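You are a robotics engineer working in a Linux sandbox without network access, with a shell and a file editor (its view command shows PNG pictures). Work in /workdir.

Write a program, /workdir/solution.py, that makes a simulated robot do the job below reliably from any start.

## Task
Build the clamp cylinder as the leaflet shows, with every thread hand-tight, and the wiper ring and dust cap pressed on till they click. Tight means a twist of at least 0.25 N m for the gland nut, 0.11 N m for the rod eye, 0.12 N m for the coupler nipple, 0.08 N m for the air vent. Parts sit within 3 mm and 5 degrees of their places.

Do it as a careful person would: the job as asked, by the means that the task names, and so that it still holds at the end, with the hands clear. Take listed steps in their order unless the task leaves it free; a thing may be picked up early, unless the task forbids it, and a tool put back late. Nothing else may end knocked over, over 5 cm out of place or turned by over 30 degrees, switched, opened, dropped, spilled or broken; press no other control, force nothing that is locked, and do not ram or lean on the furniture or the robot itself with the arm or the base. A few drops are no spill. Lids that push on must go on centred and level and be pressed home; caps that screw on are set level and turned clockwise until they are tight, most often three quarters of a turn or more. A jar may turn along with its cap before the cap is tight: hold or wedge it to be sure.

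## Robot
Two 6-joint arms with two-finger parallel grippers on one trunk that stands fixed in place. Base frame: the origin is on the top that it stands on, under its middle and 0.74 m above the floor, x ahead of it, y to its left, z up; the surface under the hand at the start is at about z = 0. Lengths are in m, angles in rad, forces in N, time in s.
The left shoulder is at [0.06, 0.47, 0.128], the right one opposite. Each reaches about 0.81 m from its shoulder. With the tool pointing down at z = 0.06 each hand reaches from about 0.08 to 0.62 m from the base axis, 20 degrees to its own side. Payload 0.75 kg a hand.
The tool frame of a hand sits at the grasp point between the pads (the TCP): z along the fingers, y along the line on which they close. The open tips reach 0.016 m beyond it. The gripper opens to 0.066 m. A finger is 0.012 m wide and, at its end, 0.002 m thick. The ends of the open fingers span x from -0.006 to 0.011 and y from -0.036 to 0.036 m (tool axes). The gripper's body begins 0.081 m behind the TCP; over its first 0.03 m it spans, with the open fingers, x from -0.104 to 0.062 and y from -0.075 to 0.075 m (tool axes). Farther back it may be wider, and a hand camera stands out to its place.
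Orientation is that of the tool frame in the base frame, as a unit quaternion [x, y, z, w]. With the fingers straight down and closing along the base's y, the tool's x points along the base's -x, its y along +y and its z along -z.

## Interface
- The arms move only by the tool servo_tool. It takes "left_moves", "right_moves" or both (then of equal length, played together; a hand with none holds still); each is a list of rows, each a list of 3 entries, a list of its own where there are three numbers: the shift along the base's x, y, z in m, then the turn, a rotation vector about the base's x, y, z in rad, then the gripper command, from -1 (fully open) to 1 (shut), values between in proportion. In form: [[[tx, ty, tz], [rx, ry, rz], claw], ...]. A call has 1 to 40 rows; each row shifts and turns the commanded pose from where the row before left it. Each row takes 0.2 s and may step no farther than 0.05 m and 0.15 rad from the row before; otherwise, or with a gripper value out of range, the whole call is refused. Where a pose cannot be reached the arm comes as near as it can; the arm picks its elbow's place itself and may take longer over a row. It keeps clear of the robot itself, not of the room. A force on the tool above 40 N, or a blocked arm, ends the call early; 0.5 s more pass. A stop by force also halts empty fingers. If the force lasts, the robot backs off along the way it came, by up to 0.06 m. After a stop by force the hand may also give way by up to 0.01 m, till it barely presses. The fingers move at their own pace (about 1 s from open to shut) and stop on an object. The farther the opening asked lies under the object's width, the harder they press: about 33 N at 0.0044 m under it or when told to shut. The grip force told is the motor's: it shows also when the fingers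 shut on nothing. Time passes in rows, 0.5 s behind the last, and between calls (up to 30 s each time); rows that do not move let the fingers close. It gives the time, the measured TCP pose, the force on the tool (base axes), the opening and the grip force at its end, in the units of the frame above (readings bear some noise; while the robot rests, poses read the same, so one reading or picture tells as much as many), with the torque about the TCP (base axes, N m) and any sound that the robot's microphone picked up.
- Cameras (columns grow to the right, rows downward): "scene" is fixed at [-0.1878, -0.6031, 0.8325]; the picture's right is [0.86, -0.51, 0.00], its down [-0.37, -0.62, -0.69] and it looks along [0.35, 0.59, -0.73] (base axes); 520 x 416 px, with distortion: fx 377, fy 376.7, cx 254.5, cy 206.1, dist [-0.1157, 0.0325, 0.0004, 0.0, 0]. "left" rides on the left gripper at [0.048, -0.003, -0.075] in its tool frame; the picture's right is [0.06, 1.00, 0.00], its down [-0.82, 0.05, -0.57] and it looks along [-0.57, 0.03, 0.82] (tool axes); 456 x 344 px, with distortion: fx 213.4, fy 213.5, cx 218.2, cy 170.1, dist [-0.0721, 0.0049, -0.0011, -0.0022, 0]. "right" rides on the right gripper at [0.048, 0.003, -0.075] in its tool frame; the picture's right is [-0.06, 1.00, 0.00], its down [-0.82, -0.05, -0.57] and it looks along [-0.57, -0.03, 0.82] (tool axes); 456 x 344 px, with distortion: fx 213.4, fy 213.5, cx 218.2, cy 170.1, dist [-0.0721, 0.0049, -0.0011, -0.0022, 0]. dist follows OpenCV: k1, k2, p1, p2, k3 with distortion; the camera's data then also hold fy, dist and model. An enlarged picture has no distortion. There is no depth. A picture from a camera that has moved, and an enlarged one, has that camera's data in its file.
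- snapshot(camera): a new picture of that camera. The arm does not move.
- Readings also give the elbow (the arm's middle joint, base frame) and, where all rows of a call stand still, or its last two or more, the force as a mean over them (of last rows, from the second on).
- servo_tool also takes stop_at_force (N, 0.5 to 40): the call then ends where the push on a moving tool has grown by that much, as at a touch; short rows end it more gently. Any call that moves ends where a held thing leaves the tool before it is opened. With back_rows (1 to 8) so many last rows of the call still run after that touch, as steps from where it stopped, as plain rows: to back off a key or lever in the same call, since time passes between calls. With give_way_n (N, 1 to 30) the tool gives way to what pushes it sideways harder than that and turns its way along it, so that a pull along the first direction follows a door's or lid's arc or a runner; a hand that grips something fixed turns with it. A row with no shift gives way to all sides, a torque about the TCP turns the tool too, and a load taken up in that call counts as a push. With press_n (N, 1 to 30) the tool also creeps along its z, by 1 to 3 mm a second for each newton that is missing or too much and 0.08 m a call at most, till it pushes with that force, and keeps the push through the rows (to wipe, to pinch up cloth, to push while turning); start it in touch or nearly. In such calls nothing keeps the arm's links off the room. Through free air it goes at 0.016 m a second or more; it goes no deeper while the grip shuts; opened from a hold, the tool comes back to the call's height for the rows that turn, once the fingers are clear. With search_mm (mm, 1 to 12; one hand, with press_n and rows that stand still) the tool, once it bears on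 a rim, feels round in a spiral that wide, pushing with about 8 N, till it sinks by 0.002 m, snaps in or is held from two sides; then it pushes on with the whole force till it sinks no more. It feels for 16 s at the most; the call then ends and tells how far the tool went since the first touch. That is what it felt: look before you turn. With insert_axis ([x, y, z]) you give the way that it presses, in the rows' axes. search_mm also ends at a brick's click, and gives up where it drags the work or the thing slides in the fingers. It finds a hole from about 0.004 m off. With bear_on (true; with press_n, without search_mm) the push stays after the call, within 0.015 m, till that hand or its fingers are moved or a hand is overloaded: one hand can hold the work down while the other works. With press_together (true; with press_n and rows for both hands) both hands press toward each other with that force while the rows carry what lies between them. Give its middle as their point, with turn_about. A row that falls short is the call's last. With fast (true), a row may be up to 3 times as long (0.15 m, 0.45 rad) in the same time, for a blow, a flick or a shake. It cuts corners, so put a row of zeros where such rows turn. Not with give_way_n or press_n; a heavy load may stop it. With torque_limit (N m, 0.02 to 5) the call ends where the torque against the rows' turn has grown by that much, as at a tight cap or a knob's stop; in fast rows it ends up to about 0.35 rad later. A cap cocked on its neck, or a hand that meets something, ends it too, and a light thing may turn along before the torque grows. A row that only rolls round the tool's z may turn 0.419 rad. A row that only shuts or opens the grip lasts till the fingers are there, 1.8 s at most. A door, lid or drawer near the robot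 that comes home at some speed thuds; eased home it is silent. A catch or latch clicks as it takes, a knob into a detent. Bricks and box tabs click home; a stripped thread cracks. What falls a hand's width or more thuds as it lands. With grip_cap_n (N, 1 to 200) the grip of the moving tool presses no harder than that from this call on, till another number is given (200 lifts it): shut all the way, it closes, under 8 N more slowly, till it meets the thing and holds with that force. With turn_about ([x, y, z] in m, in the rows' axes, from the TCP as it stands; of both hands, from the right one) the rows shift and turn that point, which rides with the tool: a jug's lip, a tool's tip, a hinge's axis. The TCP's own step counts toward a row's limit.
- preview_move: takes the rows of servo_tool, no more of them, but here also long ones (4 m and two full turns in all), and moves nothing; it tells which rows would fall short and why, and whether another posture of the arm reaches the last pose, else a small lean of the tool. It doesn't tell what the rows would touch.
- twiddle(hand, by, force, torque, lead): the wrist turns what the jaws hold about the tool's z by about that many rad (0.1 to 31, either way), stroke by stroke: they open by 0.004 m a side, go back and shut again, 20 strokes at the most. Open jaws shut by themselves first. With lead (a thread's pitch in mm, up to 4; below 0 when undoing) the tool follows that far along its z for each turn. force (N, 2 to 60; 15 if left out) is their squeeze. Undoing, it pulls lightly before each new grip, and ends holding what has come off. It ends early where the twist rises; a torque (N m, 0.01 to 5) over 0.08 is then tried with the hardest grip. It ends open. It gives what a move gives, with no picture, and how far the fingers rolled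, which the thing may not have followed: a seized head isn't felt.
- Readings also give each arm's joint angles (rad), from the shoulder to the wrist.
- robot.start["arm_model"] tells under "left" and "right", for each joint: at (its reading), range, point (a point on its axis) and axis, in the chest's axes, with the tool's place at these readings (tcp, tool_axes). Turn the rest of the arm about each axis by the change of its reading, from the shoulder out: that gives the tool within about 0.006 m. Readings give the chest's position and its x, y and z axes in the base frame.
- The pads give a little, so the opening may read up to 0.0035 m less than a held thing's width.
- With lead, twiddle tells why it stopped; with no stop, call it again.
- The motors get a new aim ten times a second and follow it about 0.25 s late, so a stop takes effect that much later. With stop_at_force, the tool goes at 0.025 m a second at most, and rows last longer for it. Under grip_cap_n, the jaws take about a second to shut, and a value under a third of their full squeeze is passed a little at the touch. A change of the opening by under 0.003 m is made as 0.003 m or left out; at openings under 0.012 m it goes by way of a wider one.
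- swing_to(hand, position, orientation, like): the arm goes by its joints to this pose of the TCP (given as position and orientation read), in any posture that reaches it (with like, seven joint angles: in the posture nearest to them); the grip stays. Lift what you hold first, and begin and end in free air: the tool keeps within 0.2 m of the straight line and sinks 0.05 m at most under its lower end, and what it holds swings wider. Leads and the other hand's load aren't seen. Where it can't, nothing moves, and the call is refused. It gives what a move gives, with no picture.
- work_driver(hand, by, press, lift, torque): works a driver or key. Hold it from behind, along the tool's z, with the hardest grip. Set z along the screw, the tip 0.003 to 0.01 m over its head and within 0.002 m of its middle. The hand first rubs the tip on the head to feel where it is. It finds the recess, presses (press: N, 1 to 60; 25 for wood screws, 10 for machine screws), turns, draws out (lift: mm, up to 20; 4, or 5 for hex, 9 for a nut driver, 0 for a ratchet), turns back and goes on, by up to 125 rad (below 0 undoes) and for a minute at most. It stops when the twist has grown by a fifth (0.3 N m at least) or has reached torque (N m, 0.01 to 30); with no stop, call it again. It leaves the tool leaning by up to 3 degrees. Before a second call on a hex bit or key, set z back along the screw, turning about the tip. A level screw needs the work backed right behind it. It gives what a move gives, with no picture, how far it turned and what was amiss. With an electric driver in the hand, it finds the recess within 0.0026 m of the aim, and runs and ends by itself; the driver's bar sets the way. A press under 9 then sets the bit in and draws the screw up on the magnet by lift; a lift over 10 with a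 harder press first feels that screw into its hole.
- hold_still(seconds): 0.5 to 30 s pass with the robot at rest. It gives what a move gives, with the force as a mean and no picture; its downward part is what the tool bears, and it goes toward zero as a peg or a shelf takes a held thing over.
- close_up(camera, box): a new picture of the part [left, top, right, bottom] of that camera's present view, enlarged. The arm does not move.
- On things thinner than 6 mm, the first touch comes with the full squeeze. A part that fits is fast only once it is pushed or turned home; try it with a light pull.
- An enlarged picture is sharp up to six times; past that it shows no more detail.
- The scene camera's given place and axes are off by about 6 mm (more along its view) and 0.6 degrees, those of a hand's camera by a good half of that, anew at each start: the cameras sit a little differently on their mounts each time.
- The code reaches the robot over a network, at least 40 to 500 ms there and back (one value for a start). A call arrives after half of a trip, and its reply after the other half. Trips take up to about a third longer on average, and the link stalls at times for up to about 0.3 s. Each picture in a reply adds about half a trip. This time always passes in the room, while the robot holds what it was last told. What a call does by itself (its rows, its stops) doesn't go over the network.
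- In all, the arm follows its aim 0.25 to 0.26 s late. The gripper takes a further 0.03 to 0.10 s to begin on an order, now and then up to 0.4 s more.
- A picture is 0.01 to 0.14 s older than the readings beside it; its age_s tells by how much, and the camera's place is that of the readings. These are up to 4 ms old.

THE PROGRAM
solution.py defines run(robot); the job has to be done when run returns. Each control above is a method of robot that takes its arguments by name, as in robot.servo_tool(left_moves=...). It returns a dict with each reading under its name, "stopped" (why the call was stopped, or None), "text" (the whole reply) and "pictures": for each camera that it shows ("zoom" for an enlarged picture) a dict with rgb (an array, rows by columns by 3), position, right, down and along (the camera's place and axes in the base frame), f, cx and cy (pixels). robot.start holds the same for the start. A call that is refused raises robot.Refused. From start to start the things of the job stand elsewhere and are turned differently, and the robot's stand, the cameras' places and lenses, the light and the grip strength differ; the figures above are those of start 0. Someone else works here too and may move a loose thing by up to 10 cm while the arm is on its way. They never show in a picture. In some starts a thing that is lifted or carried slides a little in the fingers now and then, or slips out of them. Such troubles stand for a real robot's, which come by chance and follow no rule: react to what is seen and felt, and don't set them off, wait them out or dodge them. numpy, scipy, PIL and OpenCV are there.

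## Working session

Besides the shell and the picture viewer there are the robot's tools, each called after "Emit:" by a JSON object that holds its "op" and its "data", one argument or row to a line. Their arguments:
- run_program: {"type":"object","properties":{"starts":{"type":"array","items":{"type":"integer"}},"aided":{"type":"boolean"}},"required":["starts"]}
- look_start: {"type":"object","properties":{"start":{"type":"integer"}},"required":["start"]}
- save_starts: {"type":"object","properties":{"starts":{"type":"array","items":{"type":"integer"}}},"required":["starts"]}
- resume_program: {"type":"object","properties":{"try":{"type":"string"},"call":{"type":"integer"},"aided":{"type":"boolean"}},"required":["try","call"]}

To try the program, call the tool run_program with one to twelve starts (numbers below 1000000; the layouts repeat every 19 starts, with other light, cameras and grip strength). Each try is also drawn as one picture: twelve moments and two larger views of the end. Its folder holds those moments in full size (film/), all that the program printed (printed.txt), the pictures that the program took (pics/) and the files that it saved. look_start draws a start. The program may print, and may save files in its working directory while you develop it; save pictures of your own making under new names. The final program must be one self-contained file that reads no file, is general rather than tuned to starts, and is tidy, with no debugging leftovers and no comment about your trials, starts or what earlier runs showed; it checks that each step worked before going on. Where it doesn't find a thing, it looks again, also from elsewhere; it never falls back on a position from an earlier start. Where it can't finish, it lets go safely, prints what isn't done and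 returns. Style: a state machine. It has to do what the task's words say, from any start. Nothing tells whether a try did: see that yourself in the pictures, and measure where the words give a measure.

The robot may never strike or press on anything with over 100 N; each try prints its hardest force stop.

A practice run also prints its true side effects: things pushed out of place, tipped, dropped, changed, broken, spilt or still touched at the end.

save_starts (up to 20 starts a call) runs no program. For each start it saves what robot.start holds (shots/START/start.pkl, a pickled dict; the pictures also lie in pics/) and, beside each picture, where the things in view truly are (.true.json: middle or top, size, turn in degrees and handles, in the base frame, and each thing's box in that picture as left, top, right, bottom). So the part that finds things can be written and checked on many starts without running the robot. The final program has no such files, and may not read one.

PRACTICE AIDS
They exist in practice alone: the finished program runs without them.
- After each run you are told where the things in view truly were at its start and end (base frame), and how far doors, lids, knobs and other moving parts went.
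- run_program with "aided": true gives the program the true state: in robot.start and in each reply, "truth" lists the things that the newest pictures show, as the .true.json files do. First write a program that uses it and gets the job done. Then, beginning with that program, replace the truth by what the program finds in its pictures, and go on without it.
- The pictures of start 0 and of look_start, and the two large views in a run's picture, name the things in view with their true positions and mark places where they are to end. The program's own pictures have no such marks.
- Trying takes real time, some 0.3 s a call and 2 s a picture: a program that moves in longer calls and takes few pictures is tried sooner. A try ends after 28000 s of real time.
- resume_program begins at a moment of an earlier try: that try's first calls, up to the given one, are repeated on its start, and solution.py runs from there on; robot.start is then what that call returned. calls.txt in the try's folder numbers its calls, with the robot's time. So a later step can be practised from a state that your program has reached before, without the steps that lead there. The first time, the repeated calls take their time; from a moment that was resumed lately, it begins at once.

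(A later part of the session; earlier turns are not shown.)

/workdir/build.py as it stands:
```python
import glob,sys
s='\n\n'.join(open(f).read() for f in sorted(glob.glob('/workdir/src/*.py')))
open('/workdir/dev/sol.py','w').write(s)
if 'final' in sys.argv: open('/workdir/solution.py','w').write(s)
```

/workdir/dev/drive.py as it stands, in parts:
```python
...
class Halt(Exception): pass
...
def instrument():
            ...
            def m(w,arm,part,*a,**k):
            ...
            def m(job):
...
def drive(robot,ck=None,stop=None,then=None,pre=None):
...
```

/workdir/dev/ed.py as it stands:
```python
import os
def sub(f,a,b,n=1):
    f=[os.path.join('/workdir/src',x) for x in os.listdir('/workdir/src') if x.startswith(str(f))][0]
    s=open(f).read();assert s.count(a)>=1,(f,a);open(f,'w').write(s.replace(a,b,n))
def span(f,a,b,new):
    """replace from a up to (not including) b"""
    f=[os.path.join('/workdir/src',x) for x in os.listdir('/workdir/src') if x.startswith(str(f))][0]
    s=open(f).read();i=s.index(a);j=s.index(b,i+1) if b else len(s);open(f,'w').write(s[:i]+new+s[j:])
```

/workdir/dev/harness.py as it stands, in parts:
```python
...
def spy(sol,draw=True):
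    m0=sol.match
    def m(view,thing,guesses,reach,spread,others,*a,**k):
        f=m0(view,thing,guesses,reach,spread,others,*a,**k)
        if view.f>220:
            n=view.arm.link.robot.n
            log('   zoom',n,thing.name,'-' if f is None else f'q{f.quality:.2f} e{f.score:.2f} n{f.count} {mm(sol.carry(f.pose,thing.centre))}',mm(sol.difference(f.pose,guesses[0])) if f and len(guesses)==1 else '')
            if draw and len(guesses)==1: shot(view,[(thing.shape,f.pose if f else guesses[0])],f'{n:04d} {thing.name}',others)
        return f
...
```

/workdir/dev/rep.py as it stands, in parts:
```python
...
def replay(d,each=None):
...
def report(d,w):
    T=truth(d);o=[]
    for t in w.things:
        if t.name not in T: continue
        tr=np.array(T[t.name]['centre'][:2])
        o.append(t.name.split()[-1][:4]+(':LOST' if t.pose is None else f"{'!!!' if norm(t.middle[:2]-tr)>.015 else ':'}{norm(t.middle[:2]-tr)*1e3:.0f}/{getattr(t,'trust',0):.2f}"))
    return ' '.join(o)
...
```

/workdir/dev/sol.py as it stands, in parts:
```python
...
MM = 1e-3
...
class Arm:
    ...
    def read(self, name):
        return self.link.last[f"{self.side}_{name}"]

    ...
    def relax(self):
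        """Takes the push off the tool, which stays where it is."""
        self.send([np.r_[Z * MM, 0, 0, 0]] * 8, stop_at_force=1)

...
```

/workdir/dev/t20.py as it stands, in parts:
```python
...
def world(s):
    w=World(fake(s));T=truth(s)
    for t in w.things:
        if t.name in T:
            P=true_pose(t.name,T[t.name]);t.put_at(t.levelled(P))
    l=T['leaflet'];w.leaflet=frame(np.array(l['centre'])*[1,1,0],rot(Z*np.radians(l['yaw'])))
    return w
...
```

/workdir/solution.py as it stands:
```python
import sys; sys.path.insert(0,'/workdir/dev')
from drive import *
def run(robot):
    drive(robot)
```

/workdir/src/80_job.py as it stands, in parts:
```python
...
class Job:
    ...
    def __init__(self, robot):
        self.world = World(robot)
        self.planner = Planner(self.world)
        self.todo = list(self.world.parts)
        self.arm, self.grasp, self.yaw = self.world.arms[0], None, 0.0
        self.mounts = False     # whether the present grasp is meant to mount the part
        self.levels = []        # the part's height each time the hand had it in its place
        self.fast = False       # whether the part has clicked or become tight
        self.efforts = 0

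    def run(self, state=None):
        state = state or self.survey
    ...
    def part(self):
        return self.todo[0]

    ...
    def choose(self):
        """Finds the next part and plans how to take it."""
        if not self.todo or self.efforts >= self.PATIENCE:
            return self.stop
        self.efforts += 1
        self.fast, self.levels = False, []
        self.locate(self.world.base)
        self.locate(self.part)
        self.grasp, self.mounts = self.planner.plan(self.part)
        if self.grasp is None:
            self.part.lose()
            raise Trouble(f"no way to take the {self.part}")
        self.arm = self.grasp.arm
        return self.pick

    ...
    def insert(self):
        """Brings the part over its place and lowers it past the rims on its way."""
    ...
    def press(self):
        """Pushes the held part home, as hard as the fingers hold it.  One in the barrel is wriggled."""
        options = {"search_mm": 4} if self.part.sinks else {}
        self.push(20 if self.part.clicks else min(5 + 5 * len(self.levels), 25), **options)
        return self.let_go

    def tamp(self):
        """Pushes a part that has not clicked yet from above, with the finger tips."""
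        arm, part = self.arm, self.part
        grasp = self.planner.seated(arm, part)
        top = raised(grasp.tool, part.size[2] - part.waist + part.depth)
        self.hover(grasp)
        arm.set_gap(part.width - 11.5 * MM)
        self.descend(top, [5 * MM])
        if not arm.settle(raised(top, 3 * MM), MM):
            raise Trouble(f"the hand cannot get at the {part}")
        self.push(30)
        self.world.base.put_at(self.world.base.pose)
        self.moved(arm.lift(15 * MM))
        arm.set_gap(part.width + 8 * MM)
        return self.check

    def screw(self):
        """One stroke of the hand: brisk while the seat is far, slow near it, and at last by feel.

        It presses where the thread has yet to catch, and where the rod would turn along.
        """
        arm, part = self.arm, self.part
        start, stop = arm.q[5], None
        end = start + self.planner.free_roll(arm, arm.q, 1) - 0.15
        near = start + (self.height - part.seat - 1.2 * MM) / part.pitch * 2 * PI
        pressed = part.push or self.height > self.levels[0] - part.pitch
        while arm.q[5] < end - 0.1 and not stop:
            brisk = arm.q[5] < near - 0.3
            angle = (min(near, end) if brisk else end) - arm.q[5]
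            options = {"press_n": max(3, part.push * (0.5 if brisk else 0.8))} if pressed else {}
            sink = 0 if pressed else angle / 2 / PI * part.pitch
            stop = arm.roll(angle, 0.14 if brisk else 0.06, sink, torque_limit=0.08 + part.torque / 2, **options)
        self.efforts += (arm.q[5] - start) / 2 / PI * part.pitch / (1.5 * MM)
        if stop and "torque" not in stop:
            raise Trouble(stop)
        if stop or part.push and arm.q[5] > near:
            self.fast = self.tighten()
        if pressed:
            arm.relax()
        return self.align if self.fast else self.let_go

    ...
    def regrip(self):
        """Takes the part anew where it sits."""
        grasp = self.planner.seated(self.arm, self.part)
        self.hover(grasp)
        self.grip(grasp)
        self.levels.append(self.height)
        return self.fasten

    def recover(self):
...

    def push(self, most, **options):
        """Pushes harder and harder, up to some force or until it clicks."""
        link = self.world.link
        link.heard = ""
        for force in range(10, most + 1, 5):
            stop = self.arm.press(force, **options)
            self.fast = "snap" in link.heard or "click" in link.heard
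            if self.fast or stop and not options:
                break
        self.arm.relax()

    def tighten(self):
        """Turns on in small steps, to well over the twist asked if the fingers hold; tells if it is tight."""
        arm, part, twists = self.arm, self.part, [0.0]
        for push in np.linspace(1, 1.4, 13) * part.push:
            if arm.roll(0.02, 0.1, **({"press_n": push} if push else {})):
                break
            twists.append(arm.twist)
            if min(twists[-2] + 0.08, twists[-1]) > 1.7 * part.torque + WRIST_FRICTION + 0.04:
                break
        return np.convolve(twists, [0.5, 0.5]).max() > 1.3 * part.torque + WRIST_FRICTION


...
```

```bash
cd /workdir/dev; cat > /tmp/e5.py <<'E'
import sys; sys.path.insert(0,'/workdir/dev')
from ed import *
sub(80,'''        self.push(30)
''','''        self.levels.append(self.height)
        self.judge(self.push(30))
''')
sub(80,'''        self.push(20 if self.part.clicks else min(5 + 5 * len(self.levels), 25), **options)
''','''        self.fast = self.push(20 if self.part.clicks else min(5 + 5 * len(self.levels), 25), **options)
''')
sub(80,'self.fast = self.tighten()','self.judge(self.tighten())')
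span(80,'''    def push(self, most''','''    def tighten(self)''','''    def judge(self, fast):
        """Takes in how a full effort ended.  After many at its seat, a part is as fast as it gets."""
        self.tries += self.levels[-1] < self.part.seat + MM
        self.fast = fast or self.tries > 3
        if self.fast and not fast:
            print(f"The {self.part} is at its seat, but it is not sure to be fast.")

    def push(self, most, **options):
        """Pushes harder and harder, up to some force; tells whether it clicked."""
        link = self.world.link
        link.heard = ""
        for force in range(10, most + 1, 5):
            stop = self.arm.press(force, **options)
            if "snap" in link.heard or "click" in link.heard or stop and not options:
                break
        self.arm.relax()
        return "snap" in link.heard or "click" in link.heard

''')
sub(80,'''        self.fast, self.levels = False, []
''','''        self.fast, self.levels, self.tries = False, [], 0
''')
sub(80,'''        self.efforts = 0

''','''        self.efforts = self.tries = 0

''')
E
python3 /tmp/e5.py; cd ..; python3 build.py; cd dev; python3 -c "import drive"
```

```text
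(no output)
```

Emit:
{"op": "run_program", "data": {
  "starts": [3,9,10,0,1,2]
}}

```text
start 3: the program crashed; ended at 14 s after 5 calls; force stops 0; side effects: none; picture: runs/045_start3/film.png
truly, at the start (base frame, m): cylinder body middle [0.12, 0.099, 0.056], turned 79.0 degrees; piston rod middle [0.248, 0.113, 0.08], turned -116.0 degrees; stop tube middle [0.254, 0.195, 0.015], turned 157.0 degrees; return spring middle [0.199, 0.318, 0.027], turned 142.0 degrees; guide bush middle [0.286, 0.46, 0.011], turned 23.0 degrees; rod seal middle [0.097, 0.33, 0.004], turned 89.0 degrees; coupler nipple middle [0.11, -0.309, 0.011], turned -35.0 degrees; air vent middle [0.252, 0.038, 0.009], turned 62.0 degrees; dust cap middle [0.226, -0.218, 0.011], turned 9.0 degrees; gland nut middle [0.148, -0.065, 0.02], turned -61.0 degrees; wiper ring middle [0.263, -0.118, 0.006], turned 118.0 degrees; rod eye middle [-0.002, -0.296, 0.011], turned 94.0 degrees; leaflet middle [0.47, 0.273, 0.133], turned -89.0 degrees; fitting holder middle [0.1, -0.225, 0.01], turned -90.0 degrees
truly, at the end (base frame, m): cylinder body middle [0.12, 0.099, 0.056], turned 79.0 degrees; piston rod middle [0.248, 0.113, 0.08], turned -116.0 degrees; stop tube middle [0.254, 0.195, 0.015], turned 157.0 degrees; return spring middle [0.199, 0.318, 0.027], turned 142.0 degrees; guide bush middle [0.286, 0.46, 0.011], turned 23.0 degrees; rod seal middle [0.097, 0.33, 0.004], turned 89.0 degrees; coupler nipple middle [0.11, -0.309, 0.011], turned -35.0 degrees; air vent middle [0.252, 0.038, 0.009], turned 62.0 degrees; dust cap middle [0.226, -0.218, 0.011], turned 9.0 degrees; gland nut middle [0.148, -0.065, 0.02], turned -61.0 degrees; wiper ring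 middle [0.263, -0.118, 0.006], turned 118.0 degrees; rod eye middle [-0.002, -0.296, 0.011], turned 94.0 degrees; leaflet middle [0.47, 0.273, 0.133], turned -89.0 degrees; fitting holder middle [0.1, -0.225, 0.01], turned -90.0 degrees
Traceback (most recent call last):
  File "solution.py", line 4, in run
    drive(robot)
    ~~~~~^^^^^^^
  File "/workdir/dev/drive.py", line 77, in drive
    try: job.run(state) if state else job.run()
                                      ~~~~~~~^^
  File "/workdir/dev/sol.py", line 1640, in run
    state = state()
  File "/workdir/dev/drive.py", line 37, in m
    try: r=m0(job)
           ~~^^^^^
  File "/workdir/dev/sol.py", line 1666, in survey
    self.world.survey()
    ~~~~~~~~~~~~~~~~~^^
  File "/workdir/dev/sol.py", line 1286, in survey
    views.append(self.inspect(arm))
                 ~~~~~~~~~~~~^^^^^
  File "/workdir/dev/sol.py", line 1171, in inspect
    thing, fit = self.identify(view, tint, pixels, noted)
                 ~~~~~~~~~~~~~^^^^^^^^^^^^^^^^^^^^^^^^^^^
  File "/workdir/dev/sol.py", line 1205, in identify
    fit = match(close, thing, thing.ways_to_rest(view, centre), reach * close.f / view.f, spread,
  File "/workdir/dev/harness.py", line 57, in m
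    log('   zoom',n,thing.name,'-' if f is None else f'q{f.quality:.2f} e{f.score:.2f} n{f.count} {mm(sol.carry(f.pose,thing.centre))}',mm(sol.difference(f.pose,guesses[0])) if f and len(guesses)==1 else '')
                                                                                                                                                                                       ~~~^^^^^^^^^
TypeError: object of type 'generator' has no len()

start 9: the program crashed; ended at 15 s after 5 calls; force stops 0; side effects: none; picture: runs/045_start9/film.png
truly, at the start (base frame, m): cylinder body middle [0.252, 0.004, 0.056], turned 139.0 degrees; piston rod middle [0.253, 0.194, 0.08], turned -160.0 degrees; stop tube middle [0.31, 0.168, 0.015], turned -113.0 degrees; return spring middle [0.221, 0.441, 0.027], turned 87.0 degrees; guide bush middle [0.162, 0.14, 0.011], turned 156.0 degrees; rod seal middle [0.363, 0.127, 0.004], turned 114.0 degrees; coupler nipple middle [0.042, -0.081, 0.011], turned 0.0 degrees; air vent middle [0.163, -0.313, 0.009], turned -154.0 degrees; dust cap middle [0.267, -0.279, 0.011], turned 172.0 degrees; gland nut middle [0.317, -0.152, 0.02], turned -37.0 degrees; wiper ring middle [0.263, -0.367, 0.006], turned 65.0 degrees; rod eye middle [0.336, -0.276, 0.011], turned -19.0 degrees; leaflet middle [0.503, 0.3, 0.133], turned -90.0 degrees; fitting holder middle [0.1, -0.175, 0.01], turned -90.0 degrees
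truly, at the end (base frame, m): cylinder body middle [0.252, 0.004, 0.056], turned 139.0 degrees; piston rod middle [0.253, 0.194, 0.08], turned -160.0 degrees; stop tube middle [0.31, 0.168, 0.015], turned -113.0 degrees; return spring middle [0.221, 0.441, 0.027], turned 87.0 degrees; guide bush middle [0.162, 0.14, 0.011], turned 156.0 degrees; rod seal middle [0.363, 0.127, 0.004], turned 114.0 degrees; coupler nipple middle [0.042, -0.081, 0.011], turned 0.0 degrees; air vent middle [0.163, -0.313, 0.009], turned -154.0 degrees; dust cap middle [0.267, -0.279, 0.011], turned 172.0 degrees; gland nut middle [0.317, -0.152, 0.02], turned -37.0 degrees; wiper ring middle [0.263, -0.367, 0.006], turned 65.0 degrees; rod eye middle [0.336, -0.276, 0.011], turned -19.0 degrees; leaflet middle [0.503, 0.3, 0.133], turned -90.0 degrees
Traceback (most recent call last):
  File "solution.py", line 4, in run
    drive(robot)
    ~~~~~^^^^^^^
  File "/workdir/dev/drive.py", line 77, in drive
    try: job.run(state) if state else job.run()
                                      ~~~~~~~^^
  File "/workdir/dev/sol.py", line 1640, in run
    state = state()
  File "/workdir/dev/drive.py", line 37, in m
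    try: r=m0(job)
           ~~^^^^^
  File "/workdir/dev/sol.py", line 1666, in survey
    self.world.survey()
    ~~~~~~~~~~~~~~~~~^^
  File "/workdir/dev/sol.py", line 1286, in survey
    views.append(self.inspect(arm))
                 ~~~~~~~~~~~~^^^^^
  File "/workdir/dev/sol.py", line 1171, in inspect
    thing, fit = self.identify(view, tint, pixels, noted)
                 ~~~~~~~~~~~~~^^^^^^^^^^^^^^^^^^^^^^^^^^^
  File "/workdir/dev/sol.py", line 1205, in identify
    fit = match(close, thing, thing.ways_to_rest(view, centre), reach * close.f / view.f, spread,
  File "/workdir/dev/harness.py", line 57, in m
    log('   zoom',n,thing.name,'-' if f is None else f'q{f.quality:.2f} e{f.score:.2f} n{f.count} {mm(sol.carry(f.pose,thing.centre))}',mm(sol.difference(f.pose,guesses[0])) if f and len(guesses)==1 else '')
                                                                                                                                                                                       ~~~^^^^^^^^^
TypeError: object of type 'generator' has no len()

start 10: the program crashed; ended at 13 s after 5 calls; force stops 0; side effects: none; picture: runs/045_start10/film.png
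truly, at the start (base frame, m): cylinder body middle [0.217, 0.006, 0.056], turned -89.0 degrees; piston rod middle [0.222, 0.146, 0.08], turned 176.0 degrees; stop tube middle [0.087, 0.164, 0.015], turned 129.0 degrees; return spring middle [0.172, 0.371, 0.027], turned 107.0 degrees; guide bush middle [0.299, -0.049, 0.011], turned 89.0 degrees; rod seal middle [0.121, -0.048, 0.004], turned 141.0 degrees; coupler nipple middle [0.096, -0.103, 0.011], turned 107.0 degrees; air vent middle [0.273, -0.387, 0.009], turned 112.0 degrees; dust cap middle [0.317, -0.176, 0.011], turned -98.0 degrees; gland nut middle [0.13, -0.338, 0.02], turned 80.0 degrees; wiper ring middle [0.226, -0.198, 0.006], turned 82.0 degrees; rod eye middle [0.233, -0.125, 0.011], turned -57.0 degrees; leaflet middle [0.453, 0.107, 0.133], turned -95.0 degrees; fitting holder middle [0.1, -0.225, 0.01], turned -90.0 degrees
truly, at the end (base frame, m): cylinder body middle [0.217, 0.006, 0.056], turned -89.0 degrees; piston rod middle [0.222, 0.146, 0.08], turned 176.0 degrees; stop tube middle [0.087, 0.164, 0.015], turned 129.0 degrees; return spring middle [0.172, 0.371, 0.027], turned 107.0 degrees; guide bush middle [0.299, -0.049, 0.011], turned 89.0 degrees; rod seal middle [0.121, -0.048, 0.004], turned 141.0 degrees; coupler nipple middle [0.096, -0.103, 0.011], turned 107.0 degrees; air vent middle [0.273, -0.387, 0.009], turned 112.0 degrees; dust cap middle [0.317, -0.176, 0.011], turned -98.0 degrees; gland nut middle [0.13, -0.338, 0.02], turned 80.0 degrees; wiper ring middle [0.226, -0.198, 0.006], turned 82.0 degrees; rod eye middle [0.233, -0.125, 0.011], turned -57.0 degrees; leaflet middle [0.453, 0.107, 0.133], turned -95.0 degrees; fitting holder middle [0.1, -0.225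, 0.01], turned -90.0 degrees
Traceback (most recent call last):
  File "solution.py", line 4, in run
    drive(robot)
    ~~~~~^^^^^^^
  File "/workdir/dev/drive.py", line 77, in drive
    try: job.run(state) if state else job.run()
                                      ~~~~~~~^^
  File "/workdir/dev/sol.py", line 1640, in run
    state = state()
  File "/workdir/dev/drive.py", line 37, in m
    try: r=m0(job)
           ~~^^^^^
  File "/workdir/dev/sol.py", line 1666, in survey
    self.world.survey()
    ~~~~~~~~~~~~~~~~~^^
  File "/workdir/dev/sol.py", line 1286, in survey
    views.append(self.inspect(arm))
                 ~~~~~~~~~~~~^^^^^
  File "/workdir/dev/sol.py", line 1171, in inspect
    thing, fit = self.identify(view, tint, pixels, noted)
                 ~~~~~~~~~~~~~^^^^^^^^^^^^^^^^^^^^^^^^^^^
  File "/workdir/dev/sol.py", line 1205, in identify
    fit = match(close, thing, thing.ways_to_rest(view, centre), reach * close.f / view.f, spread,
  File "/workdir/dev/harness.py", line 57, in m
    log('   zoom',n,thing.name,'-' if f is None else f'q{f.quality:.2f} e{f.score:.2f} n{f.count} {mm(sol.carry(f.pose,thing.centre))}',mm(sol.difference(f.pose,guesses[0])) if f and len(guesses)==1 else '')
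                                                                                                                                                                                       ~~~^^^^^^^^^
TypeError: object of type 'generator' has no len()

start 0: the program crashed; ended at 12 s after 5 calls; force stops 0; side effects: none; picture: runs/045_start0/film.png
truly, at the start (base frame, m): cylinder body middle [0.146, 0.085, 0.056], turned 169.0 degrees; piston rod middle [0.275, 0.22, 0.08], turned 23.0 degrees; stop tube middle [0.133, 0.175, 0.015], turned 11.0 degrees; return spring middle [0.21, 0.484, 0.027], turned 54.0 degrees; guide bush middle [0.249, 0.354, 0.011], turned -60.0 degrees; coupler nipple middle [0.317, -0.318, 0.011], turned 7.0 degrees; air vent middle [0.004, -0.335, 0.009], turned -106.0 degrees; dust cap middle [0.288, -0.42, 0.011], turned 97.0 degrees; gland nut middle [0.314, -0.064, 0.02], turned 106.0 degrees; wiper ring middle [0.204, -0.043, 0.006], turned 122.0 degrees; rod eye middle [0.039, -0.128, 0.011], turned -89.0 degrees; leaflet middle [0.489, 0.137, 0.133], turned -97.0 degrees; fitting holder middle [0.1, -0.225, 0.01], turned -90.0 degrees
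truly, at the end (base frame, m): cylinder body middle [0.146, 0.085, 0.056], turned 169.0 degrees; piston rod middle [0.275, 0.22, 0.08], turned 23.0 degrees; stop tube middle [0.133, 0.175, 0.015], turned 11.0 degrees; return spring middle [0.21, 0.484, 0.027], turned 54.0 degrees; guide bush middle [0.249, 0.354, 0.011], turned -60.0 degrees; coupler nipple middle [0.317, -0.318, 0.011], turned 7.0 degrees; air vent middle [0.004, -0.335, 0.009], turned -106.0 degrees; dust cap middle [0.288, -0.42, 0.011], turned 97.0 degrees; gland nut middle [0.314, -0.064, 0.02], turned 106.0 degrees; wiper ring middle [0.204, -0.043, 0.006], turned 122.0 degrees; rod eye middle [0.039, -0.128, 0.011], turned -89.0 degrees; leaflet middle [0.489, 0.137, 0.133], turned -97.0 degrees; fitting holder middle [0.1, -0.225, 0.01], turned -90.0 degrees
Traceback (most recent call last):
  File "solution.py", line 4, in run
    drive(robot)
    ~~~~~^^^^^^^
  File "/workdir/dev/drive.py", line 77, in drive
    try: job.run(state) if state else job.run()
                                      ~~~~~~~^^
  File "/workdir/dev/sol.py", line 1640, in run
    state = state()
  File "/workdir/dev/drive.py", line 37, in m
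    try: r=m0(job)
           ~~^^^^^
  File "/workdir/dev/sol.py", line 1666, in survey
    self.world.survey()
    ~~~~~~~~~~~~~~~~~^^
  File "/workdir/dev/sol.py", line 1286, in survey
    views.append(self.inspect(arm))
                 ~~~~~~~~~~~~^^^^^
  File "/workdir/dev/sol.py", line 1171, in inspect
    thing, fit = self.identify(view, tint, pixels, noted)
                 ~~~~~~~~~~~~~^^^^^^^^^^^^^^^^^^^^^^^^^^^
  File "/workdir/dev/sol.py", line 1205, in identify
    fit = match(close, thing, thing.ways_to_rest(view, centre), reach * close.f / view.f, spread,
  File "/workdir/dev/harness.py", line 57, in m
    log('   zoom',n,thing.name,'-' if f is None else f'q{f.quality:.2f} e{f.score:.2f} n{f.count} {mm(sol.carry(f.pose,thing.centre))}',mm(sol.difference(f.pose,guesses[0])) if f and len(guesses)==1 else '')
                                                                                                                                                                                       ~~~^^^^^^^^^
TypeError: object of type 'generator' has no len()

start 1: the program crashed; ended at 13 s after 5 calls; force stops 0; side effects: none; picture: runs/045_start1/film.png
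truly, at the start (base frame, m): cylinder body middle [0.425, -0.159, 0.056], turned 62.0 degrees; piston rod middle [0.196, 0.27, 0.08], turned 32.0 degrees; stop tube middle [0.181, -0.031, 0.015], turned -26.0 degrees; return spring middle [0.02, 0.154, 0.027], turned 31.0 degrees; guide bush middle [0.278, 0.397, 0.011], turned 74.0 degrees; rod seal middle [0.078, 0.144, 0.004], turned -89.0 degrees; coupler nipple middle [0.251, 0.066, 0.011], turned 114.0 degrees; air vent middle [0.139, -0.128, 0.009], turned 122.0 degrees; dust cap middle [0.177, -0.309, 0.011], turned -146.0 degrees; gland nut middle [0.239, -0.109, 0.02], turned 86.0 degrees; wiper ring middle [0.205, -0.437, 0.006], turned -74.0 degrees; rod eye middle [0.02, -0.19, 0.011], turned 79.0 degrees; leaflet middle [0.471, 0.235, 0.133], turned -89.0 degrees; fitting holder middle [0.1, -0.225, 0.01], turned -90.0 degrees
truly, at the end (base frame, m): cylinder body middle [0.425, -0.159, 0.056], turned 62.0 degrees; piston rod middle [0.196, 0.27, 0.08], turned 32.0 degrees; stop tube middle [0.181, -0.031, 0.015], turned -26.0 degrees; return spring middle [0.02, 0.154, 0.027], turned 31.0 degrees; guide bush middle [0.278, 0.397, 0.011], turned 74.0 degrees; rod seal middle [0.078, 0.144, 0.004], turned -89.0 degrees; coupler nipple middle [0.251, 0.066, 0.011], turned 114.0 degrees; air vent middle [0.139, -0.128, 0.009], turned 122.0 degrees; dust cap middle [0.177, -0.309, 0.011], turned -146.0 degrees; gland nut middle [0.239, -0.109, 0.02], turned 86.0 degrees; wiper ring middle [0.205, -0.437, 0.006], turned -74.0 degrees; rod eye middle [0.02, -0.19, 0.011], turned 79.0 degrees; leaflet middle [0.471, 0.235, 0.133], turned -89.0 degrees; fitting holder middle [0.1, -0.225, 0.01],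 turned -90.0 degrees
Traceback (most recent call last):
  File "solution.py", line 4, in run
    drive(robot)
    ~~~~~^^^^^^^
  File "/workdir/dev/drive.py", line 77, in drive
    try: job.run(state) if state else job.run()
                                      ~~~~~~~^^
  File "/workdir/dev/sol.py", line 1640, in run
    state = state()
  File "/workdir/dev/drive.py", line 37, in m
    try: r=m0(job)
           ~~^^^^^
  File "/workdir/dev/sol.py", line 1666, in survey
    self.world.survey()
    ~~~~~~~~~~~~~~~~~^^
  File "/workdir/dev/sol.py", line 1286, in survey
    views.append(self.inspect(arm))
                 ~~~~~~~~~~~~^^^^^
  File "/workdir/dev/sol.py", line 1171, in inspect
    thing, fit = self.identify(view, tint, pixels, noted)
                 ~~~~~~~~~~~~~^^^^^^^^^^^^^^^^^^^^^^^^^^^
  File "/workdir/dev/sol.py", line 1205, in identify
    fit = match(close, thing, thing.ways_to_rest(view, centre), reach * close.f / view.f, spread,
  File "/workdir/dev/harness.py", line 57, in m
    log('   zoom',n,thing.name,'-' if f is None else f'q{f.quality:.2f} e{f.score:.2f} n{f.count} {mm(sol.carry(f.pose,thing.centre))}',mm(sol.difference(f.pose,guesses[0])) if f and len(guesses)==1 else '')
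                                                                                                                                                                                       ~~~^^^^^^^^^
TypeError: object of type 'generator' has no len()

start 2: the program crashed; ended at 13 s after 5 calls; force stops 0; side effects: none; picture: runs/045_start2/film.png
truly, at the start (base frame, m): cylinder body middle [0.125, -0.046, 0.056], turned -103.0 degrees; piston rod middle [0.064, 0.305, 0.08], turned -123.0 degrees; stop tube middle [0.289, 0.328, 0.015], turned -139.0 degrees; return spring middle [0.208, 0.27, 0.027], turned -102.0 degrees; guide bush middle [0.316, 0.149, 0.011], turned 169.0 degrees; rod seal middle [0.219, 0.007, 0.004], turned 9.0 degrees; coupler nipple middle [0.318, -0.021, 0.011], turned -120.0 degrees; air vent middle [0.211, -0.285, 0.009], turned -71.0 degrees; dust cap middle [0.1, -0.336, 0.011], turned -80.0 degrees; gland nut middle [0.386, -0.252, 0.02], turned 179.0 degrees; wiper ring middle [0.255, -0.088, 0.006], turned -62.0 degrees; rod eye middle [0.021, -0.238, 0.011], turned 21.0 degrees; leaflet middle [0.507, 0.202, 0.133], turned -88.0 degrees; fitting holder middle [0.1, -0.225, 0.01], turned -90.0 degrees
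truly, at the end (base frame, m): cylinder body middle [0.125, -0.046, 0.056], turned -103.0 degrees; piston rod middle [0.064, 0.305, 0.08], turned -123.0 degrees; stop tube middle [0.289, 0.328, 0.015], turned -139.0 degrees; return spring middle [0.208, 0.27, 0.027], turned -102.0 degrees; guide bush middle [0.316, 0.149, 0.011], turned 169.0 degrees; rod seal middle [0.219, 0.007, 0.004], turned 9.0 degrees; coupler nipple middle [0.318, -0.021, 0.011], turned -120.0 degrees; air vent middle [0.211, -0.285, 0.009], turned -71.0 degrees; gland nut middle [0.386, -0.252, 0.02], turned 179.0 degrees; wiper ring middle [0.255, -0.088, 0.006], turned -62.0 degrees; rod eye middle [0.021, -0.238, 0.011], turned 21.0 degrees; leaflet middle [0.507, 0.202, 0.133], turned -88.0 degrees; fitting holder middle [0.1, -0.225, 0.01], turned -90.0 degrees
Traceback (most recent call last):
  File "solution.py", line 4, in run
    drive(robot)
    ~~~~~^^^^^^^
  File "/workdir/dev/drive.py", line 77, in drive
    try: job.run(state) if state else job.run()
                                      ~~~~~~~^^
  File "/workdir/dev/sol.py", line 1640, in run
    state = state()
  File "/workdir/dev/drive.py", line 37, in m
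    try: r=m0(job)
           ~~^^^^^
  File "/workdir/dev/sol.py", line 1666, in survey
    self.world.survey()
    ~~~~~~~~~~~~~~~~~^^
  File "/workdir/dev/sol.py", line 1286, in survey
    views.append(self.inspect(arm))
                 ~~~~~~~~~~~~^^^^^
  File "/workdir/dev/sol.py", line 1171, in inspect
    thing, fit = self.identify(view, tint, pixels, noted)
                 ~~~~~~~~~~~~~^^^^^^^^^^^^^^^^^^^^^^^^^^^
  File "/workdir/dev/sol.py", line 1205, in identify
    fit = match(close, thing, thing.ways_to_rest(view, centre), reach * close.f / view.f, spread,
  File "/workdir/dev/harness.py", line 57, in m
    log('   zoom',n,thing.name,'-' if f is None else f'q{f.quality:.2f} e{f.score:.2f} n{f.count} {mm(sol.carry(f.pose,thing.centre))}',mm(sol.difference(f.pose,guesses[0])) if f and len(guesses)==1 else '')
                                                                                                                                                                                       ~~~^^^^^^^^^
TypeError: object of type 'generator' has no len()
```

```bash
cd /workdir/dev; python3 - <<'E'
s=open('harness.py').read()
s=s.replace("""    def m(view,thing,guesses,reach,spread,others,*a,**k):
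        f=m0(""","""    def m(view,thing,guesses,reach,spread,others,*a,**k):
        guesses=list(guesses);f=m0(""")
open('harness.py','w').write(s)
E
mkdir -p /tmp/smoke; cd /tmp/smoke; cat > s.py <<'E'
import sys; sys.path.insert(0,'/workdir/dev')
import drive,rep
drive.instrument()
for d in sys.argv[1:]:
    w,V,r=rep.replay(d);print(rep.report(d,w))
E
python3 s.py /workdir/runs/044_start33; python3 -m pyflakes /workdir/dev/sol.py 2>&1 | head
```

```text
body:6/1.12 hold:9/1.16 vent:8/1.07 nipp:11/0.88 cap:8/1.11 rod:7/1.27 tube:5/1.15 spri:5/1.15 bush:6/1.13 seal:4/1.13 nut:9/1.15 ring:7/1.02 eye:11/1.03
python3.13: No module named pyflakes
```

Emit:
{"op": "run_program", "data": {
  "starts": [3,9,10,0,1,2]
}}

```text
start 3: the program ran to its end; ended at 1844 s after 1004 calls; force stops 0; side effects: none; picture: runs/046_start3/film.png
truly, at the start (base frame, m): cylinder body middle [0.12, 0.099, 0.056], turned 79.0 degrees; piston rod middle [0.248, 0.113, 0.08], turned -116.0 degrees; stop tube middle [0.254, 0.195, 0.015], turned 157.0 degrees; return spring middle [0.199, 0.318, 0.027], turned 142.0 degrees; guide bush middle [0.286, 0.46, 0.011], turned 23.0 degrees; rod seal middle [0.097, 0.33, 0.004], turned 89.0 degrees; coupler nipple middle [0.11, -0.309, 0.011], turned -35.0 degrees; air vent middle [0.252, 0.038, 0.009], turned 62.0 degrees; dust cap middle [0.226, -0.218, 0.011], turned 9.0 degrees; gland nut middle [0.148, -0.065, 0.02], turned -61.0 degrees; wiper ring middle [0.263, -0.118, 0.006], turned 118.0 degrees; rod eye middle [-0.002, -0.296, 0.011], turned 94.0 degrees; leaflet middle [0.47, 0.273, 0.133], turned -89.0 degrees; fitting holder middle [0.1, -0.225, 0.01], turned -90.0 degrees
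truly, at the end (base frame, m): cylinder body middle [0.119, 0.097, 0.056], turned 77.0 degrees; piston rod middle [0.117, 0.086, 0.104], turned 37.0 degrees; air vent middle [0.103, 0.027, 0.095], turned 89.0 degrees; gland nut middle [0.116, 0.086, 0.119], turned 98.0 degrees; wiper ring middle [0.116, 0.086, 0.139], turned 120.0 degrees; rod eye middle [0.117, 0.086, 0.195], turned -103.0 degrees; leaflet middle [0.47, 0.273, 0.133], turned -89.0 degrees; fitting holder middle [0.1, -0.225, 0.01], turned -90.0 degrees
pick: the coupler nipple is not where it was
regrip: the hand cannot get at the rod eye
check: the rod eye is not in its place
choose: the rod eye is nowhere to be seen
The cylinder is built.

start 9: the program ran to its end; ended at 1828 s after 879 calls; force stops 0; side effects: none; picture: runs/046_start9/film.png
truly, at the start (base frame, m): cylinder body middle [0.252, 0.004, 0.056], turned 139.0 degrees; piston rod middle [0.253, 0.194, 0.08], turned -160.0 degrees; stop tube middle [0.31, 0.168, 0.015], turned -113.0 degrees; return spring middle [0.221, 0.441, 0.027], turned 87.0 degrees; guide bush middle [0.162, 0.14, 0.011], turned 156.0 degrees; rod seal middle [0.363, 0.127, 0.004], turned 114.0 degrees; coupler nipple middle [0.042, -0.081, 0.011], turned 0.0 degrees; air vent middle [0.163, -0.313, 0.009], turned -154.0 degrees; dust cap middle [0.267, -0.279, 0.011], turned 172.0 degrees; gland nut middle [0.317, -0.152, 0.02], turned -37.0 degrees; wiper ring middle [0.263, -0.367, 0.006], turned 65.0 degrees; rod eye middle [0.336, -0.276, 0.011], turned -19.0 degrees; leaflet middle [0.503, 0.3, 0.133], turned -90.0 degrees; fitting holder middle [0.1, -0.175, 0.01], turned -90.0 degrees
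truly, at the end (base frame, m): cylinder body middle [0.252, 0.001, 0.056], turned 136.0 degrees; piston rod middle [0.261, -0.007, 0.104], turned 37.0 degrees; return spring middle [0.26, -0.006, 0.071], turned 176.0 degrees; guide bush middle [0.261, -0.007, 0.109], turned 22.0 degrees; coupler nipple middle [0.208, 0.044, 0.063], turned 89.0 degrees; air vent middle [0.304, -0.049, 0.095], turned 161.0 degrees; dust cap middle [0.208, 0.044, 0.076], turned -155.0 degrees; gland nut middle [0.261, -0.007, 0.119], turned 106.0 degrees; wiper ring middle [0.261, -0.007, 0.139], turned 111.0 degrees; rod eye middle [0.261, -0.007, 0.195], turned 137.0 degrees; leaflet middle [0.503, 0.3, 0.133], turned -90.0 degrees
set_down: stopped in row 26 (left hand): the held thing left the tool; the commanded pose is now the measured one
pick: the dust cap is not where it was
check: no free way for the arm
check: no free way for the arm
The cylinder is built.

start 10: the program ran to its end; ended at 1820 s after 1065 calls; force stops 0; side effects: none; picture: runs/046_start10/film.png
truly, at the start (base frame, m): cylinder body middle [0.217, 0.006, 0.056], turned -89.0 degrees; piston rod middle [0.222, 0.146, 0.08], turned 176.0 degrees; stop tube middle [0.087, 0.164, 0.015], turned 129.0 degrees; return spring middle [0.172, 0.371, 0.027], turned 107.0 degrees; guide bush middle [0.299, -0.049, 0.011], turned 89.0 degrees; rod seal middle [0.121, -0.048, 0.004], turned 141.0 degrees; coupler nipple middle [0.096, -0.103, 0.011], turned 107.0 degrees; air vent middle [0.273, -0.387, 0.009], turned 112.0 degrees; dust cap middle [0.317, -0.176, 0.011], turned -98.0 degrees; gland nut middle [0.13, -0.338, 0.02], turned 80.0 degrees; wiper ring middle [0.226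, -0.198, 0.006], turned 82.0 degrees; rod eye middle [0.233, -0.125, 0.011], turned -57.0 degrees; leaflet middle [0.453, 0.107, 0.133], turned -95.0 degrees; fitting holder middle [0.1, -0.225, 0.01], turned -90.0 degrees
truly, at the end (base frame, m): cylinder body middle [0.219, 0.004, 0.056], turned -91.0 degrees; piston rod middle [0.219, 0.016, 0.104], turned -19.0 degrees; stop tube middle [0.219, 0.015, 0.059], turned -51.0 degrees; guide bush middle [0.219, 0.015, 0.109], turned -169.0 degrees; coupler nipple middle [0.218, -0.059, 0.063], turned 177.0 degrees; air vent middle [0.22, 0.075, 0.095], turned -152.0 degrees; dust cap middle [0.218, -0.059, 0.076], turned -100.0 degrees; gland nut middle [0.219, 0.015, 0.119], turned 117.0 degrees; wiper ring middle [0.219, 0.015, 0.139], turned 57.0 degrees; rod eye middle [0.219, 0.016, 0.195], turned -90.0 degrees; leaflet middle [0.453, 0.107, 0.133], turned -95.0 degrees; fitting holder middle [0.1, -0.225, 0.01], turned -90.0 degrees
regrip: something is in the hand's way
regrip: something is in the hand's way
regrip: something is in the hand's way
pick: the wiper ring is not where it was
pick: something is in the hand's way
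pick: something is in the hand's way
check: no free way for the arm
The cylinder is built.

start 0: the program ran to its end; ended at 2056 s after 1180 calls; force stops 0; side effects: none; picture: runs/046_start0/film.png
truly, at the start (base frame, m): cylinder body middle [0.146, 0.085, 0.056], turned 169.0 degrees; piston rod middle [0.275, 0.22, 0.08], turned 23.0 degrees; stop tube middle [0.133, 0.175, 0.015], turned 11.0 degrees; return spring middle [0.21, 0.484, 0.027], turned 54.0 degrees; guide bush middle [0.249, 0.354, 0.011], turned -60.0 degrees; coupler nipple middle [0.317, -0.318, 0.011], turned 7.0 degrees; air vent middle [0.004, -0.335, 0.009], turned -106.0 degrees; dust cap middle [0.288, -0.42, 0.011], turned 97.0 degrees; gland nut middle [0.314, -0.064, 0.02], turned 106.0 degrees; wiper ring middle [0.204, -0.043, 0.006], turned 122.0 degrees; rod eye middle [0.039, -0.128, 0.011], turned -89.0 degrees; leaflet middle [0.489, 0.137, 0.133], turned -97.0 degrees; fitting holder middle [0.1, -0.225, 0.01], turned -90.0 degrees
truly, at the end (base frame, m): cylinder body middle [0.146, 0.091, 0.056], turned 167.0 degrees; piston rod middle [0.157, 0.089, 0.104], turned -10.0 degrees; rod seal middle [0.157, 0.088, 0.124], turned 131.0 degrees; air vent middle [0.215, 0.075, 0.095], turned 13.0 degrees; dust cap middle [0.085, 0.105, 0.076], turned 133.0 degrees; gland nut middle [0.157, 0.088, 0.119], turned 54.0 degrees; wiper ring middle [0.157, 0.088, 0.139], turned 121.0 degrees; rod eye middle [0.001, 0.151, 0.015], turned -166.0 degrees; leaflet middle [0.489, 0.137, 0.133], turned -97.0 degrees; fitting holder middle [0.099, -0.231, 0.01], turned -89.0 degrees
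pick: stopped in row 6 (right hand): the held thing left the tool; the commanded pose is now the measured one
pick: the coupler nipple is not where it was
pick: stopped in row 8 (left hand): the held thing left the tool; the commanded pose is now the measured one
pick: the fingers did not close on the dust cap
pick: the dust cap is not where it was
pick: no free way for the arm
set_down: stopped in row 36 (right hand): the held thing left the tool; the commanded pose is now the measured one
pick: the rod eye is not where it was
pick: the fingers did not close on the rod eye
pick: the rod eye is not where it was
choose: the rod eye is nowhere to be seen
check: the rod eye is not in its place
choose: the rod eye is nowhere to be seen
check: the rod eye is not in its place
Not done: rod eye

start 1: the program ran to its end; ended at 1577 s after 791 calls; force stops 0; side effects: none; picture: runs/046_start1/film.png
truly, at the start (base frame, m): cylinder body middle [0.425, -0.159, 0.056], turned 62.0 degrees; piston rod middle [0.196, 0.27, 0.08], turned 32.0 degrees; stop tube middle [0.181, -0.031, 0.015], turned -26.0 degrees; return spring middle [0.02, 0.154, 0.027], turned 31.0 degrees; guide bush middle [0.278, 0.397, 0.011], turned 74.0 degrees; rod seal middle [0.078, 0.144, 0.004], turned -89.0 degrees; coupler nipple middle [0.251, 0.066, 0.011], turned 114.0 degrees; air vent middle [0.139, -0.128, 0.009], turned 122.0 degrees; dust cap middle [0.177, -0.309, 0.011], turned -146.0 degrees; gland nut middle [0.239, -0.109, 0.02], turned 86.0 degrees; wiper ring middle [0.205, -0.437, 0.006], turned -74.0 degrees; rod eye middle [0.02, -0.19, 0.011], turned 79.0 degrees; leaflet middle [0.471, 0.235, 0.133], turned -89.0 degrees; fitting holder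 middle [0.1, -0.225, 0.01], turned -90.0 degrees
truly, at the end (base frame, m): cylinder body middle [0.422, -0.161, 0.056], turned 63.0 degrees; piston rod middle [0.416, -0.172, 0.104], turned -58.0 degrees; stop tube middle [0.416, -0.172, 0.059], turned -83.0 degrees; return spring middle [0.416, -0.173, 0.071], turned -3.0 degrees; rod seal middle [0.416, -0.172, 0.124], turned -101.0 degrees; coupler nipple middle [0.45, -0.106, 0.063], turned 11.0 degrees; air vent middle [0.389, -0.225, 0.095], turned 62.0 degrees; dust cap middle [0.45, -0.106, 0.076], turned -150.0 degrees; gland nut middle [0.416, -0.172, 0.119], turned -84.0 degrees; wiper ring middle [0.416, -0.172, 0.139], turned -46.0 degrees; rod eye middle [0.005, -0.257, 0.011], turned -134.0 degrees; fitting holder middle [0.1, -0.225, 0.01], turned -90.0 degrees; leaflet middle [0.471, 0.235, 0.133], turned -89.0 degrees
set_down: stopped in row 8 (left hand): the held thing left the tool; the commanded pose is now the measured one
insert: stopped in row 6 (right hand): the held thing left the tool; the commanded pose is now the measured one
set_down: no free way for the arm
set_down: no free way for the arm
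set_down: no free way for the arm
set_down: no free way for the arm
set_down: no free way for the arm
set_down: no free way for the arm
set_down: no free way for the arm
set_down: no free way for the arm
set_down: no free way for the arm
set_down: no free way for the arm
set_down: no free way for the arm
set_down: no free way for the arm
set_down: no free way for the arm
set_down: no free way for the arm
set_down: no free way for the arm
set_down: no free way for the arm
set_down: no free way for the arm
set_down: no free way for the arm
set_down: no free way for the arm
set_down: no free way for the arm
set_down: no free way for the arm
set_down: no free way for the arm
stop: no free way for the arm
Not done: rod eye

start 2: the program ran to its end; ended at 726 s after 427 calls; force stops 0; side effects: none; picture: runs/046_start2/film.png
truly, at the start (base frame, m): cylinder body middle [0.125, -0.046, 0.056], turned -103.0 degrees; piston rod middle [0.064, 0.305, 0.08], turned -123.0 degrees; stop tube middle [0.289, 0.328, 0.015], turned -139.0 degrees; return spring middle [0.208, 0.27, 0.027], turned -102.0 degrees; guide bush middle [0.316, 0.149, 0.011], turned 169.0 degrees; rod seal middle [0.219, 0.007, 0.004], turned 9.0 degrees; coupler nipple middle [0.318, -0.021, 0.011], turned -120.0 degrees; air vent middle [0.211, -0.285, 0.009], turned -71.0 degrees; dust cap middle [0.1, -0.336, 0.011], turned -80.0 degrees; gland nut middle [0.386, -0.252, 0.02], turned 179.0 degrees; wiper ring middle [0.255, -0.088, 0.006], turned -62.0 degrees; rod eye middle [0.021, -0.238, 0.011], turned 21.0 degrees; leaflet middle [0.507, 0.202, 0.133], turned -88.0 degrees; fitting holder middle [0.1, -0.225, 0.01], turned -90.0 degrees
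truly, at the end (base frame, m): cylinder body middle [0.124, -0.051, 0.056], turned -104.0 degrees; piston rod middle [0.064, 0.305, 0.08], turned -123.0 degrees; stop tube middle [0.289, 0.328, 0.015], turned -139.0 degrees; return spring middle [0.208, 0.27, 0.027], turned -102.0 degrees; guide bush middle [0.316, 0.149, 0.011], turned 169.0 degrees; rod seal middle [0.219, 0.007, 0.004], turned 9.0 degrees; coupler nipple middle [0.109, -0.112, 0.063], turned -180.0 degrees; air vent middle [0.141, 0.019, 0.095], turned -179.0 degrees; dust cap middle [0.109, -0.111, 0.078], turned -64.0 degrees; gland nut middle [0.386, -0.252, 0.02], turned 179.0 degrees; wiper ring middle [0.255, -0.088, 0.006], turned -62.0 degrees; rod eye middle [0.021, -0.238, 0.011], turned 21.0 degrees; leaflet middle [0.507, 0.202, 0.133], turned -88.0 degrees; fitting holder middle [0.1, -0.225, 0.01], turned -90.0 degrees
Not done: dust cap, piston rod, stop tube, return spring, guide bush, rod seal, gland nut, wiper ring, rod eye
```

```bash
cd /workdir; python3 dev/summ.py 046 | sed 's/(0\.[0-9]*)//g; s/!set_down no free way for the arm REC D //g' | cut -c1-420
```

```text
046_start0
  vent @0 P D P I S T 0.16 0.15 0.12 0.15 0.12 0.12 0.17 0.1 0.11 0.12 0.09 0.14 0.12 m83.3 m82.6 m81.5 m80.8 m79.7 T 0.33 0.45 A m79.2
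  nipple @205 P !pick r 6 (right hand): the held thing left the REC P D P !pick the coupler nipple is not where it was REC P D P !pick r 8 (left hand): the held thing left the  REC P D P I m48.8 m48. m47.4 m46.9 m46.2 m45.8 m44.8 m44.1 T 0.16 0.24 0.26 0.28 0.27 0.27 0.28 0.27 0.29 0.31 0.33 0.45 A m43.6
  cap @421 P D P !pick the fingers did not close on the dust cap REC P !pick the dust cap is not where it was REC P I snap10 m65.3
  rod @483 P I m24.5
  tube @514 P I m43.7
  spring @550 P I m42.5
  bush @578 P I m96.8
  seal @609 P !pick no free way for the arm REC P I m120.9
  nut @646 P D P I m104.5 m103.3 m101.8 m100.5 T -0.01 0.45 0.63 0.68 A m99.8
  ring @762 P I m133. TAMP snap25 m131.9
  eye @810 P D <: thud > !set_down r 36 (right hand): the held thing lef REC P heldX D heldX P !pick the rod eye is not where it was REC P heldX D heldX P !pick the fingers did not close on the rod eye REC P !pick the rod eye is not where it was REC !choose the rod eye is nowhere to be seen REC m175.5X !check the rod eye is not in its place REC !choose the rod eye is nowhere to be seen REC m175.5X !check the rod eye 
046_start1
  vent @0 P D P D P I m81.1 m80.3 m79.6 m79. T 0.34 0.44 A m78.7
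  nipple @185 P D P I m46.9 m45.6 m44.1 m42.9 T 0.11 0.14 0.11 0.17 0.16 0.17 0.17 0.14 0.19 0.17 0.18 0.16 0.13 m42.6 T 0.13 0.62 0.64 A m42.4
  cap @317 P I snap15 m63.9
  rod @340 P D !set_down r 8 (left hand): the held thing left  REC P D P I m23.2
  tube @409 P I m43.6
  spring @435 P D P I m42.4
  bush @485 P D P I m97.3
  seal @537 P D P I m123.3 m122.4
  nut @602 P I !insert r 6 (right hand): the held thing left t REC P I m103.4 m102. m100.7 m99.5 T 0.05 0.33 0.76 0.75 A m98.7
  ring @710 P I snap20 m130.6
  eye @739 P D P D !set_down no free way for the arm !stop no free way for the arm
046_start10
  vent @0 P D P D P I S m84.2 m84.1 m84. m83.2 m83.3 m82.9 m82.6 m82.3 m82.2 !regrip something is in the hand's way REC m81.9 m81.7 m81.6 m81. !regrip something is in the hand's way REC m81.1 m80.7 m80.3 m80.4 m80.2 m79.7 !regrip something is in the hand's way REC m80.1 m79.8 m79.9 m79.6 T 0.05 0.27 0.26 0.25 0.2 0.31 A m79.7
  nipple @373 P D P D P I m48.2 m47. m45.9 m44.6 T 0.25 0.55 0.63 A m43.1
  cap @486 P I snap10 m64.6
  rod @515 P I m24.
  tube @550 P I m43.5
  spring @581 P I m43.4
  bush @609 P I m97.6
  seal @643 P I m119.6
  nut @671 P D P I m104.4 m103.1 m101.7 m100.3 T -0.14 0.3 0.86 0.84 A m99.6
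  ring @780 P D P !pick the wiper ring is not where it was REC P I snap20 m131.7
  eye @842 P D P !pick something is in the hand's way REC P !pick something is in the hand's way REC P D P I m174.9 m174.5 m173.6 m172.7 m172. 0.13 0.07 0.05 0.09 0.09 0.11 0.1 0.09 0.1 0.08 0.08 0.11 0.09 m171.2 0.11 0.02 0.08 0.08 0.08 0.07 0.09 0.11 0.12 0.06 0.11 0.14 0.12 !check no free way for the arm REC m170.4 T 0.2 0.23 0.25 0.27 0.28 0.25 0.25 0.24 0.27 0.46 A m170.5 A m170.3
  None @1064
046_start2
  vent @0 P D P D P I m83. m82.2 m81.1 m80.1 T 0.35 0.5 A m79.3
  nipple @185 P D P I m48.4 m47. m46.1 m44.7 T 0.31 0.5 A m43.7
  cap @275 P D P I snap? m66.3 TAMP m66.3 TAMP m66.5 TAMP m66.3 TAMP m66.1 TAMP m66.3 TAMP m66.2 TAMP m66.2 TAMP m66.4
046_start3
  vent @0 P D P I m82.8 m82.1 m81.3 m80.9 m80.1 m79.4 T 0.16 0.45 0.45 A m79.2
  nipple @182 P D P !pick the coupler nipple is not where it was REC P D P I m48.2 m47.5 m46.9 m46.4 m45.5 m44.7 m43.6 T 0.21 0.22 0.29 0.38 A m43.3
  cap @336 P D P I m65.6 TAMP snap20 m64.5
  rod @398 P I m23.9
  tube @431 P I m44.4
  spring @460 P I m41.3
  bush @492 P I m97.1
  seal @523 P I m123.2 m122.7 m119.3
  nut @594 P I m104. m102.6 m101.4 m99.9 T 0.03 0.63 0.66 A m99.4
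  ring @668 P D P I snap20 m131.1
  eye @721 P D P D P I m175.2 m174.6 sX !regrip the hand cannot get at the rod eye REC m174.6X !check the rod eye is not in its place REC !choose the rod eye is nowhere to be seen REC m174.7 m173.7 m172.8 m172.1 0.08 0.09 0.06 0.11 0.08 0.07 0.08 0.07 0.1 0.07 0.09 0.11 0.12 m171.4 0.08 0.08 0.03 0.13 0.09 0.1 0.08 0.04 0.1 0.08 0.09 0.12 0.08 m170.3 T 0.16 0.29 0.27 0.27 0.27 0.24 0.29 0.25 0.34 A m170.5 A m170.5
  None @1003
046_start9
  vent @0 P D P D P I m82.1 m81.3 m80.6 m79.7 T 0.32 0.45 A m78.8
  nipple @201 P D <: thud > !set_down r 26 (left hand): the held thing left REC P D P I m47.6 m46.4 m45.5 m44.2 T 0.17 0.52 0.59 A m43.8
  cap @320 P !pick the dust cap is not where it was REC P I snap10 m64.1
  rod @358 P D P I m23.6
  tube @410 P I m44.1
  spring @439 P D P I m42.7
  bush @497 P I m98.
  seal @533 P I S m120.6
  nut @566 P I m104.1 m102.8 m101.4 m99.9 T -0.21 0.49 0.78 A m98.8
  ring @663 P I snap20 m131.1
  eye @697 P D P I sX m175.2 m174.1 m173.3 m172.7 m171.7 0.09 0.08 0.07 0.09 0.12 0.12 0.11 0.09 0.09 0.1 0.11 0.06 0.09 !check no free way for the arm REC m170.9 0.05 0.06 0.12 0.09 0.08 0.1 0.06 0.09 0.13 0.11 0.08 0.1 0.08 !check no free way for the arm REC m170.2 T 0.17 0.27 0.5 A m170.2
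  None @878
```

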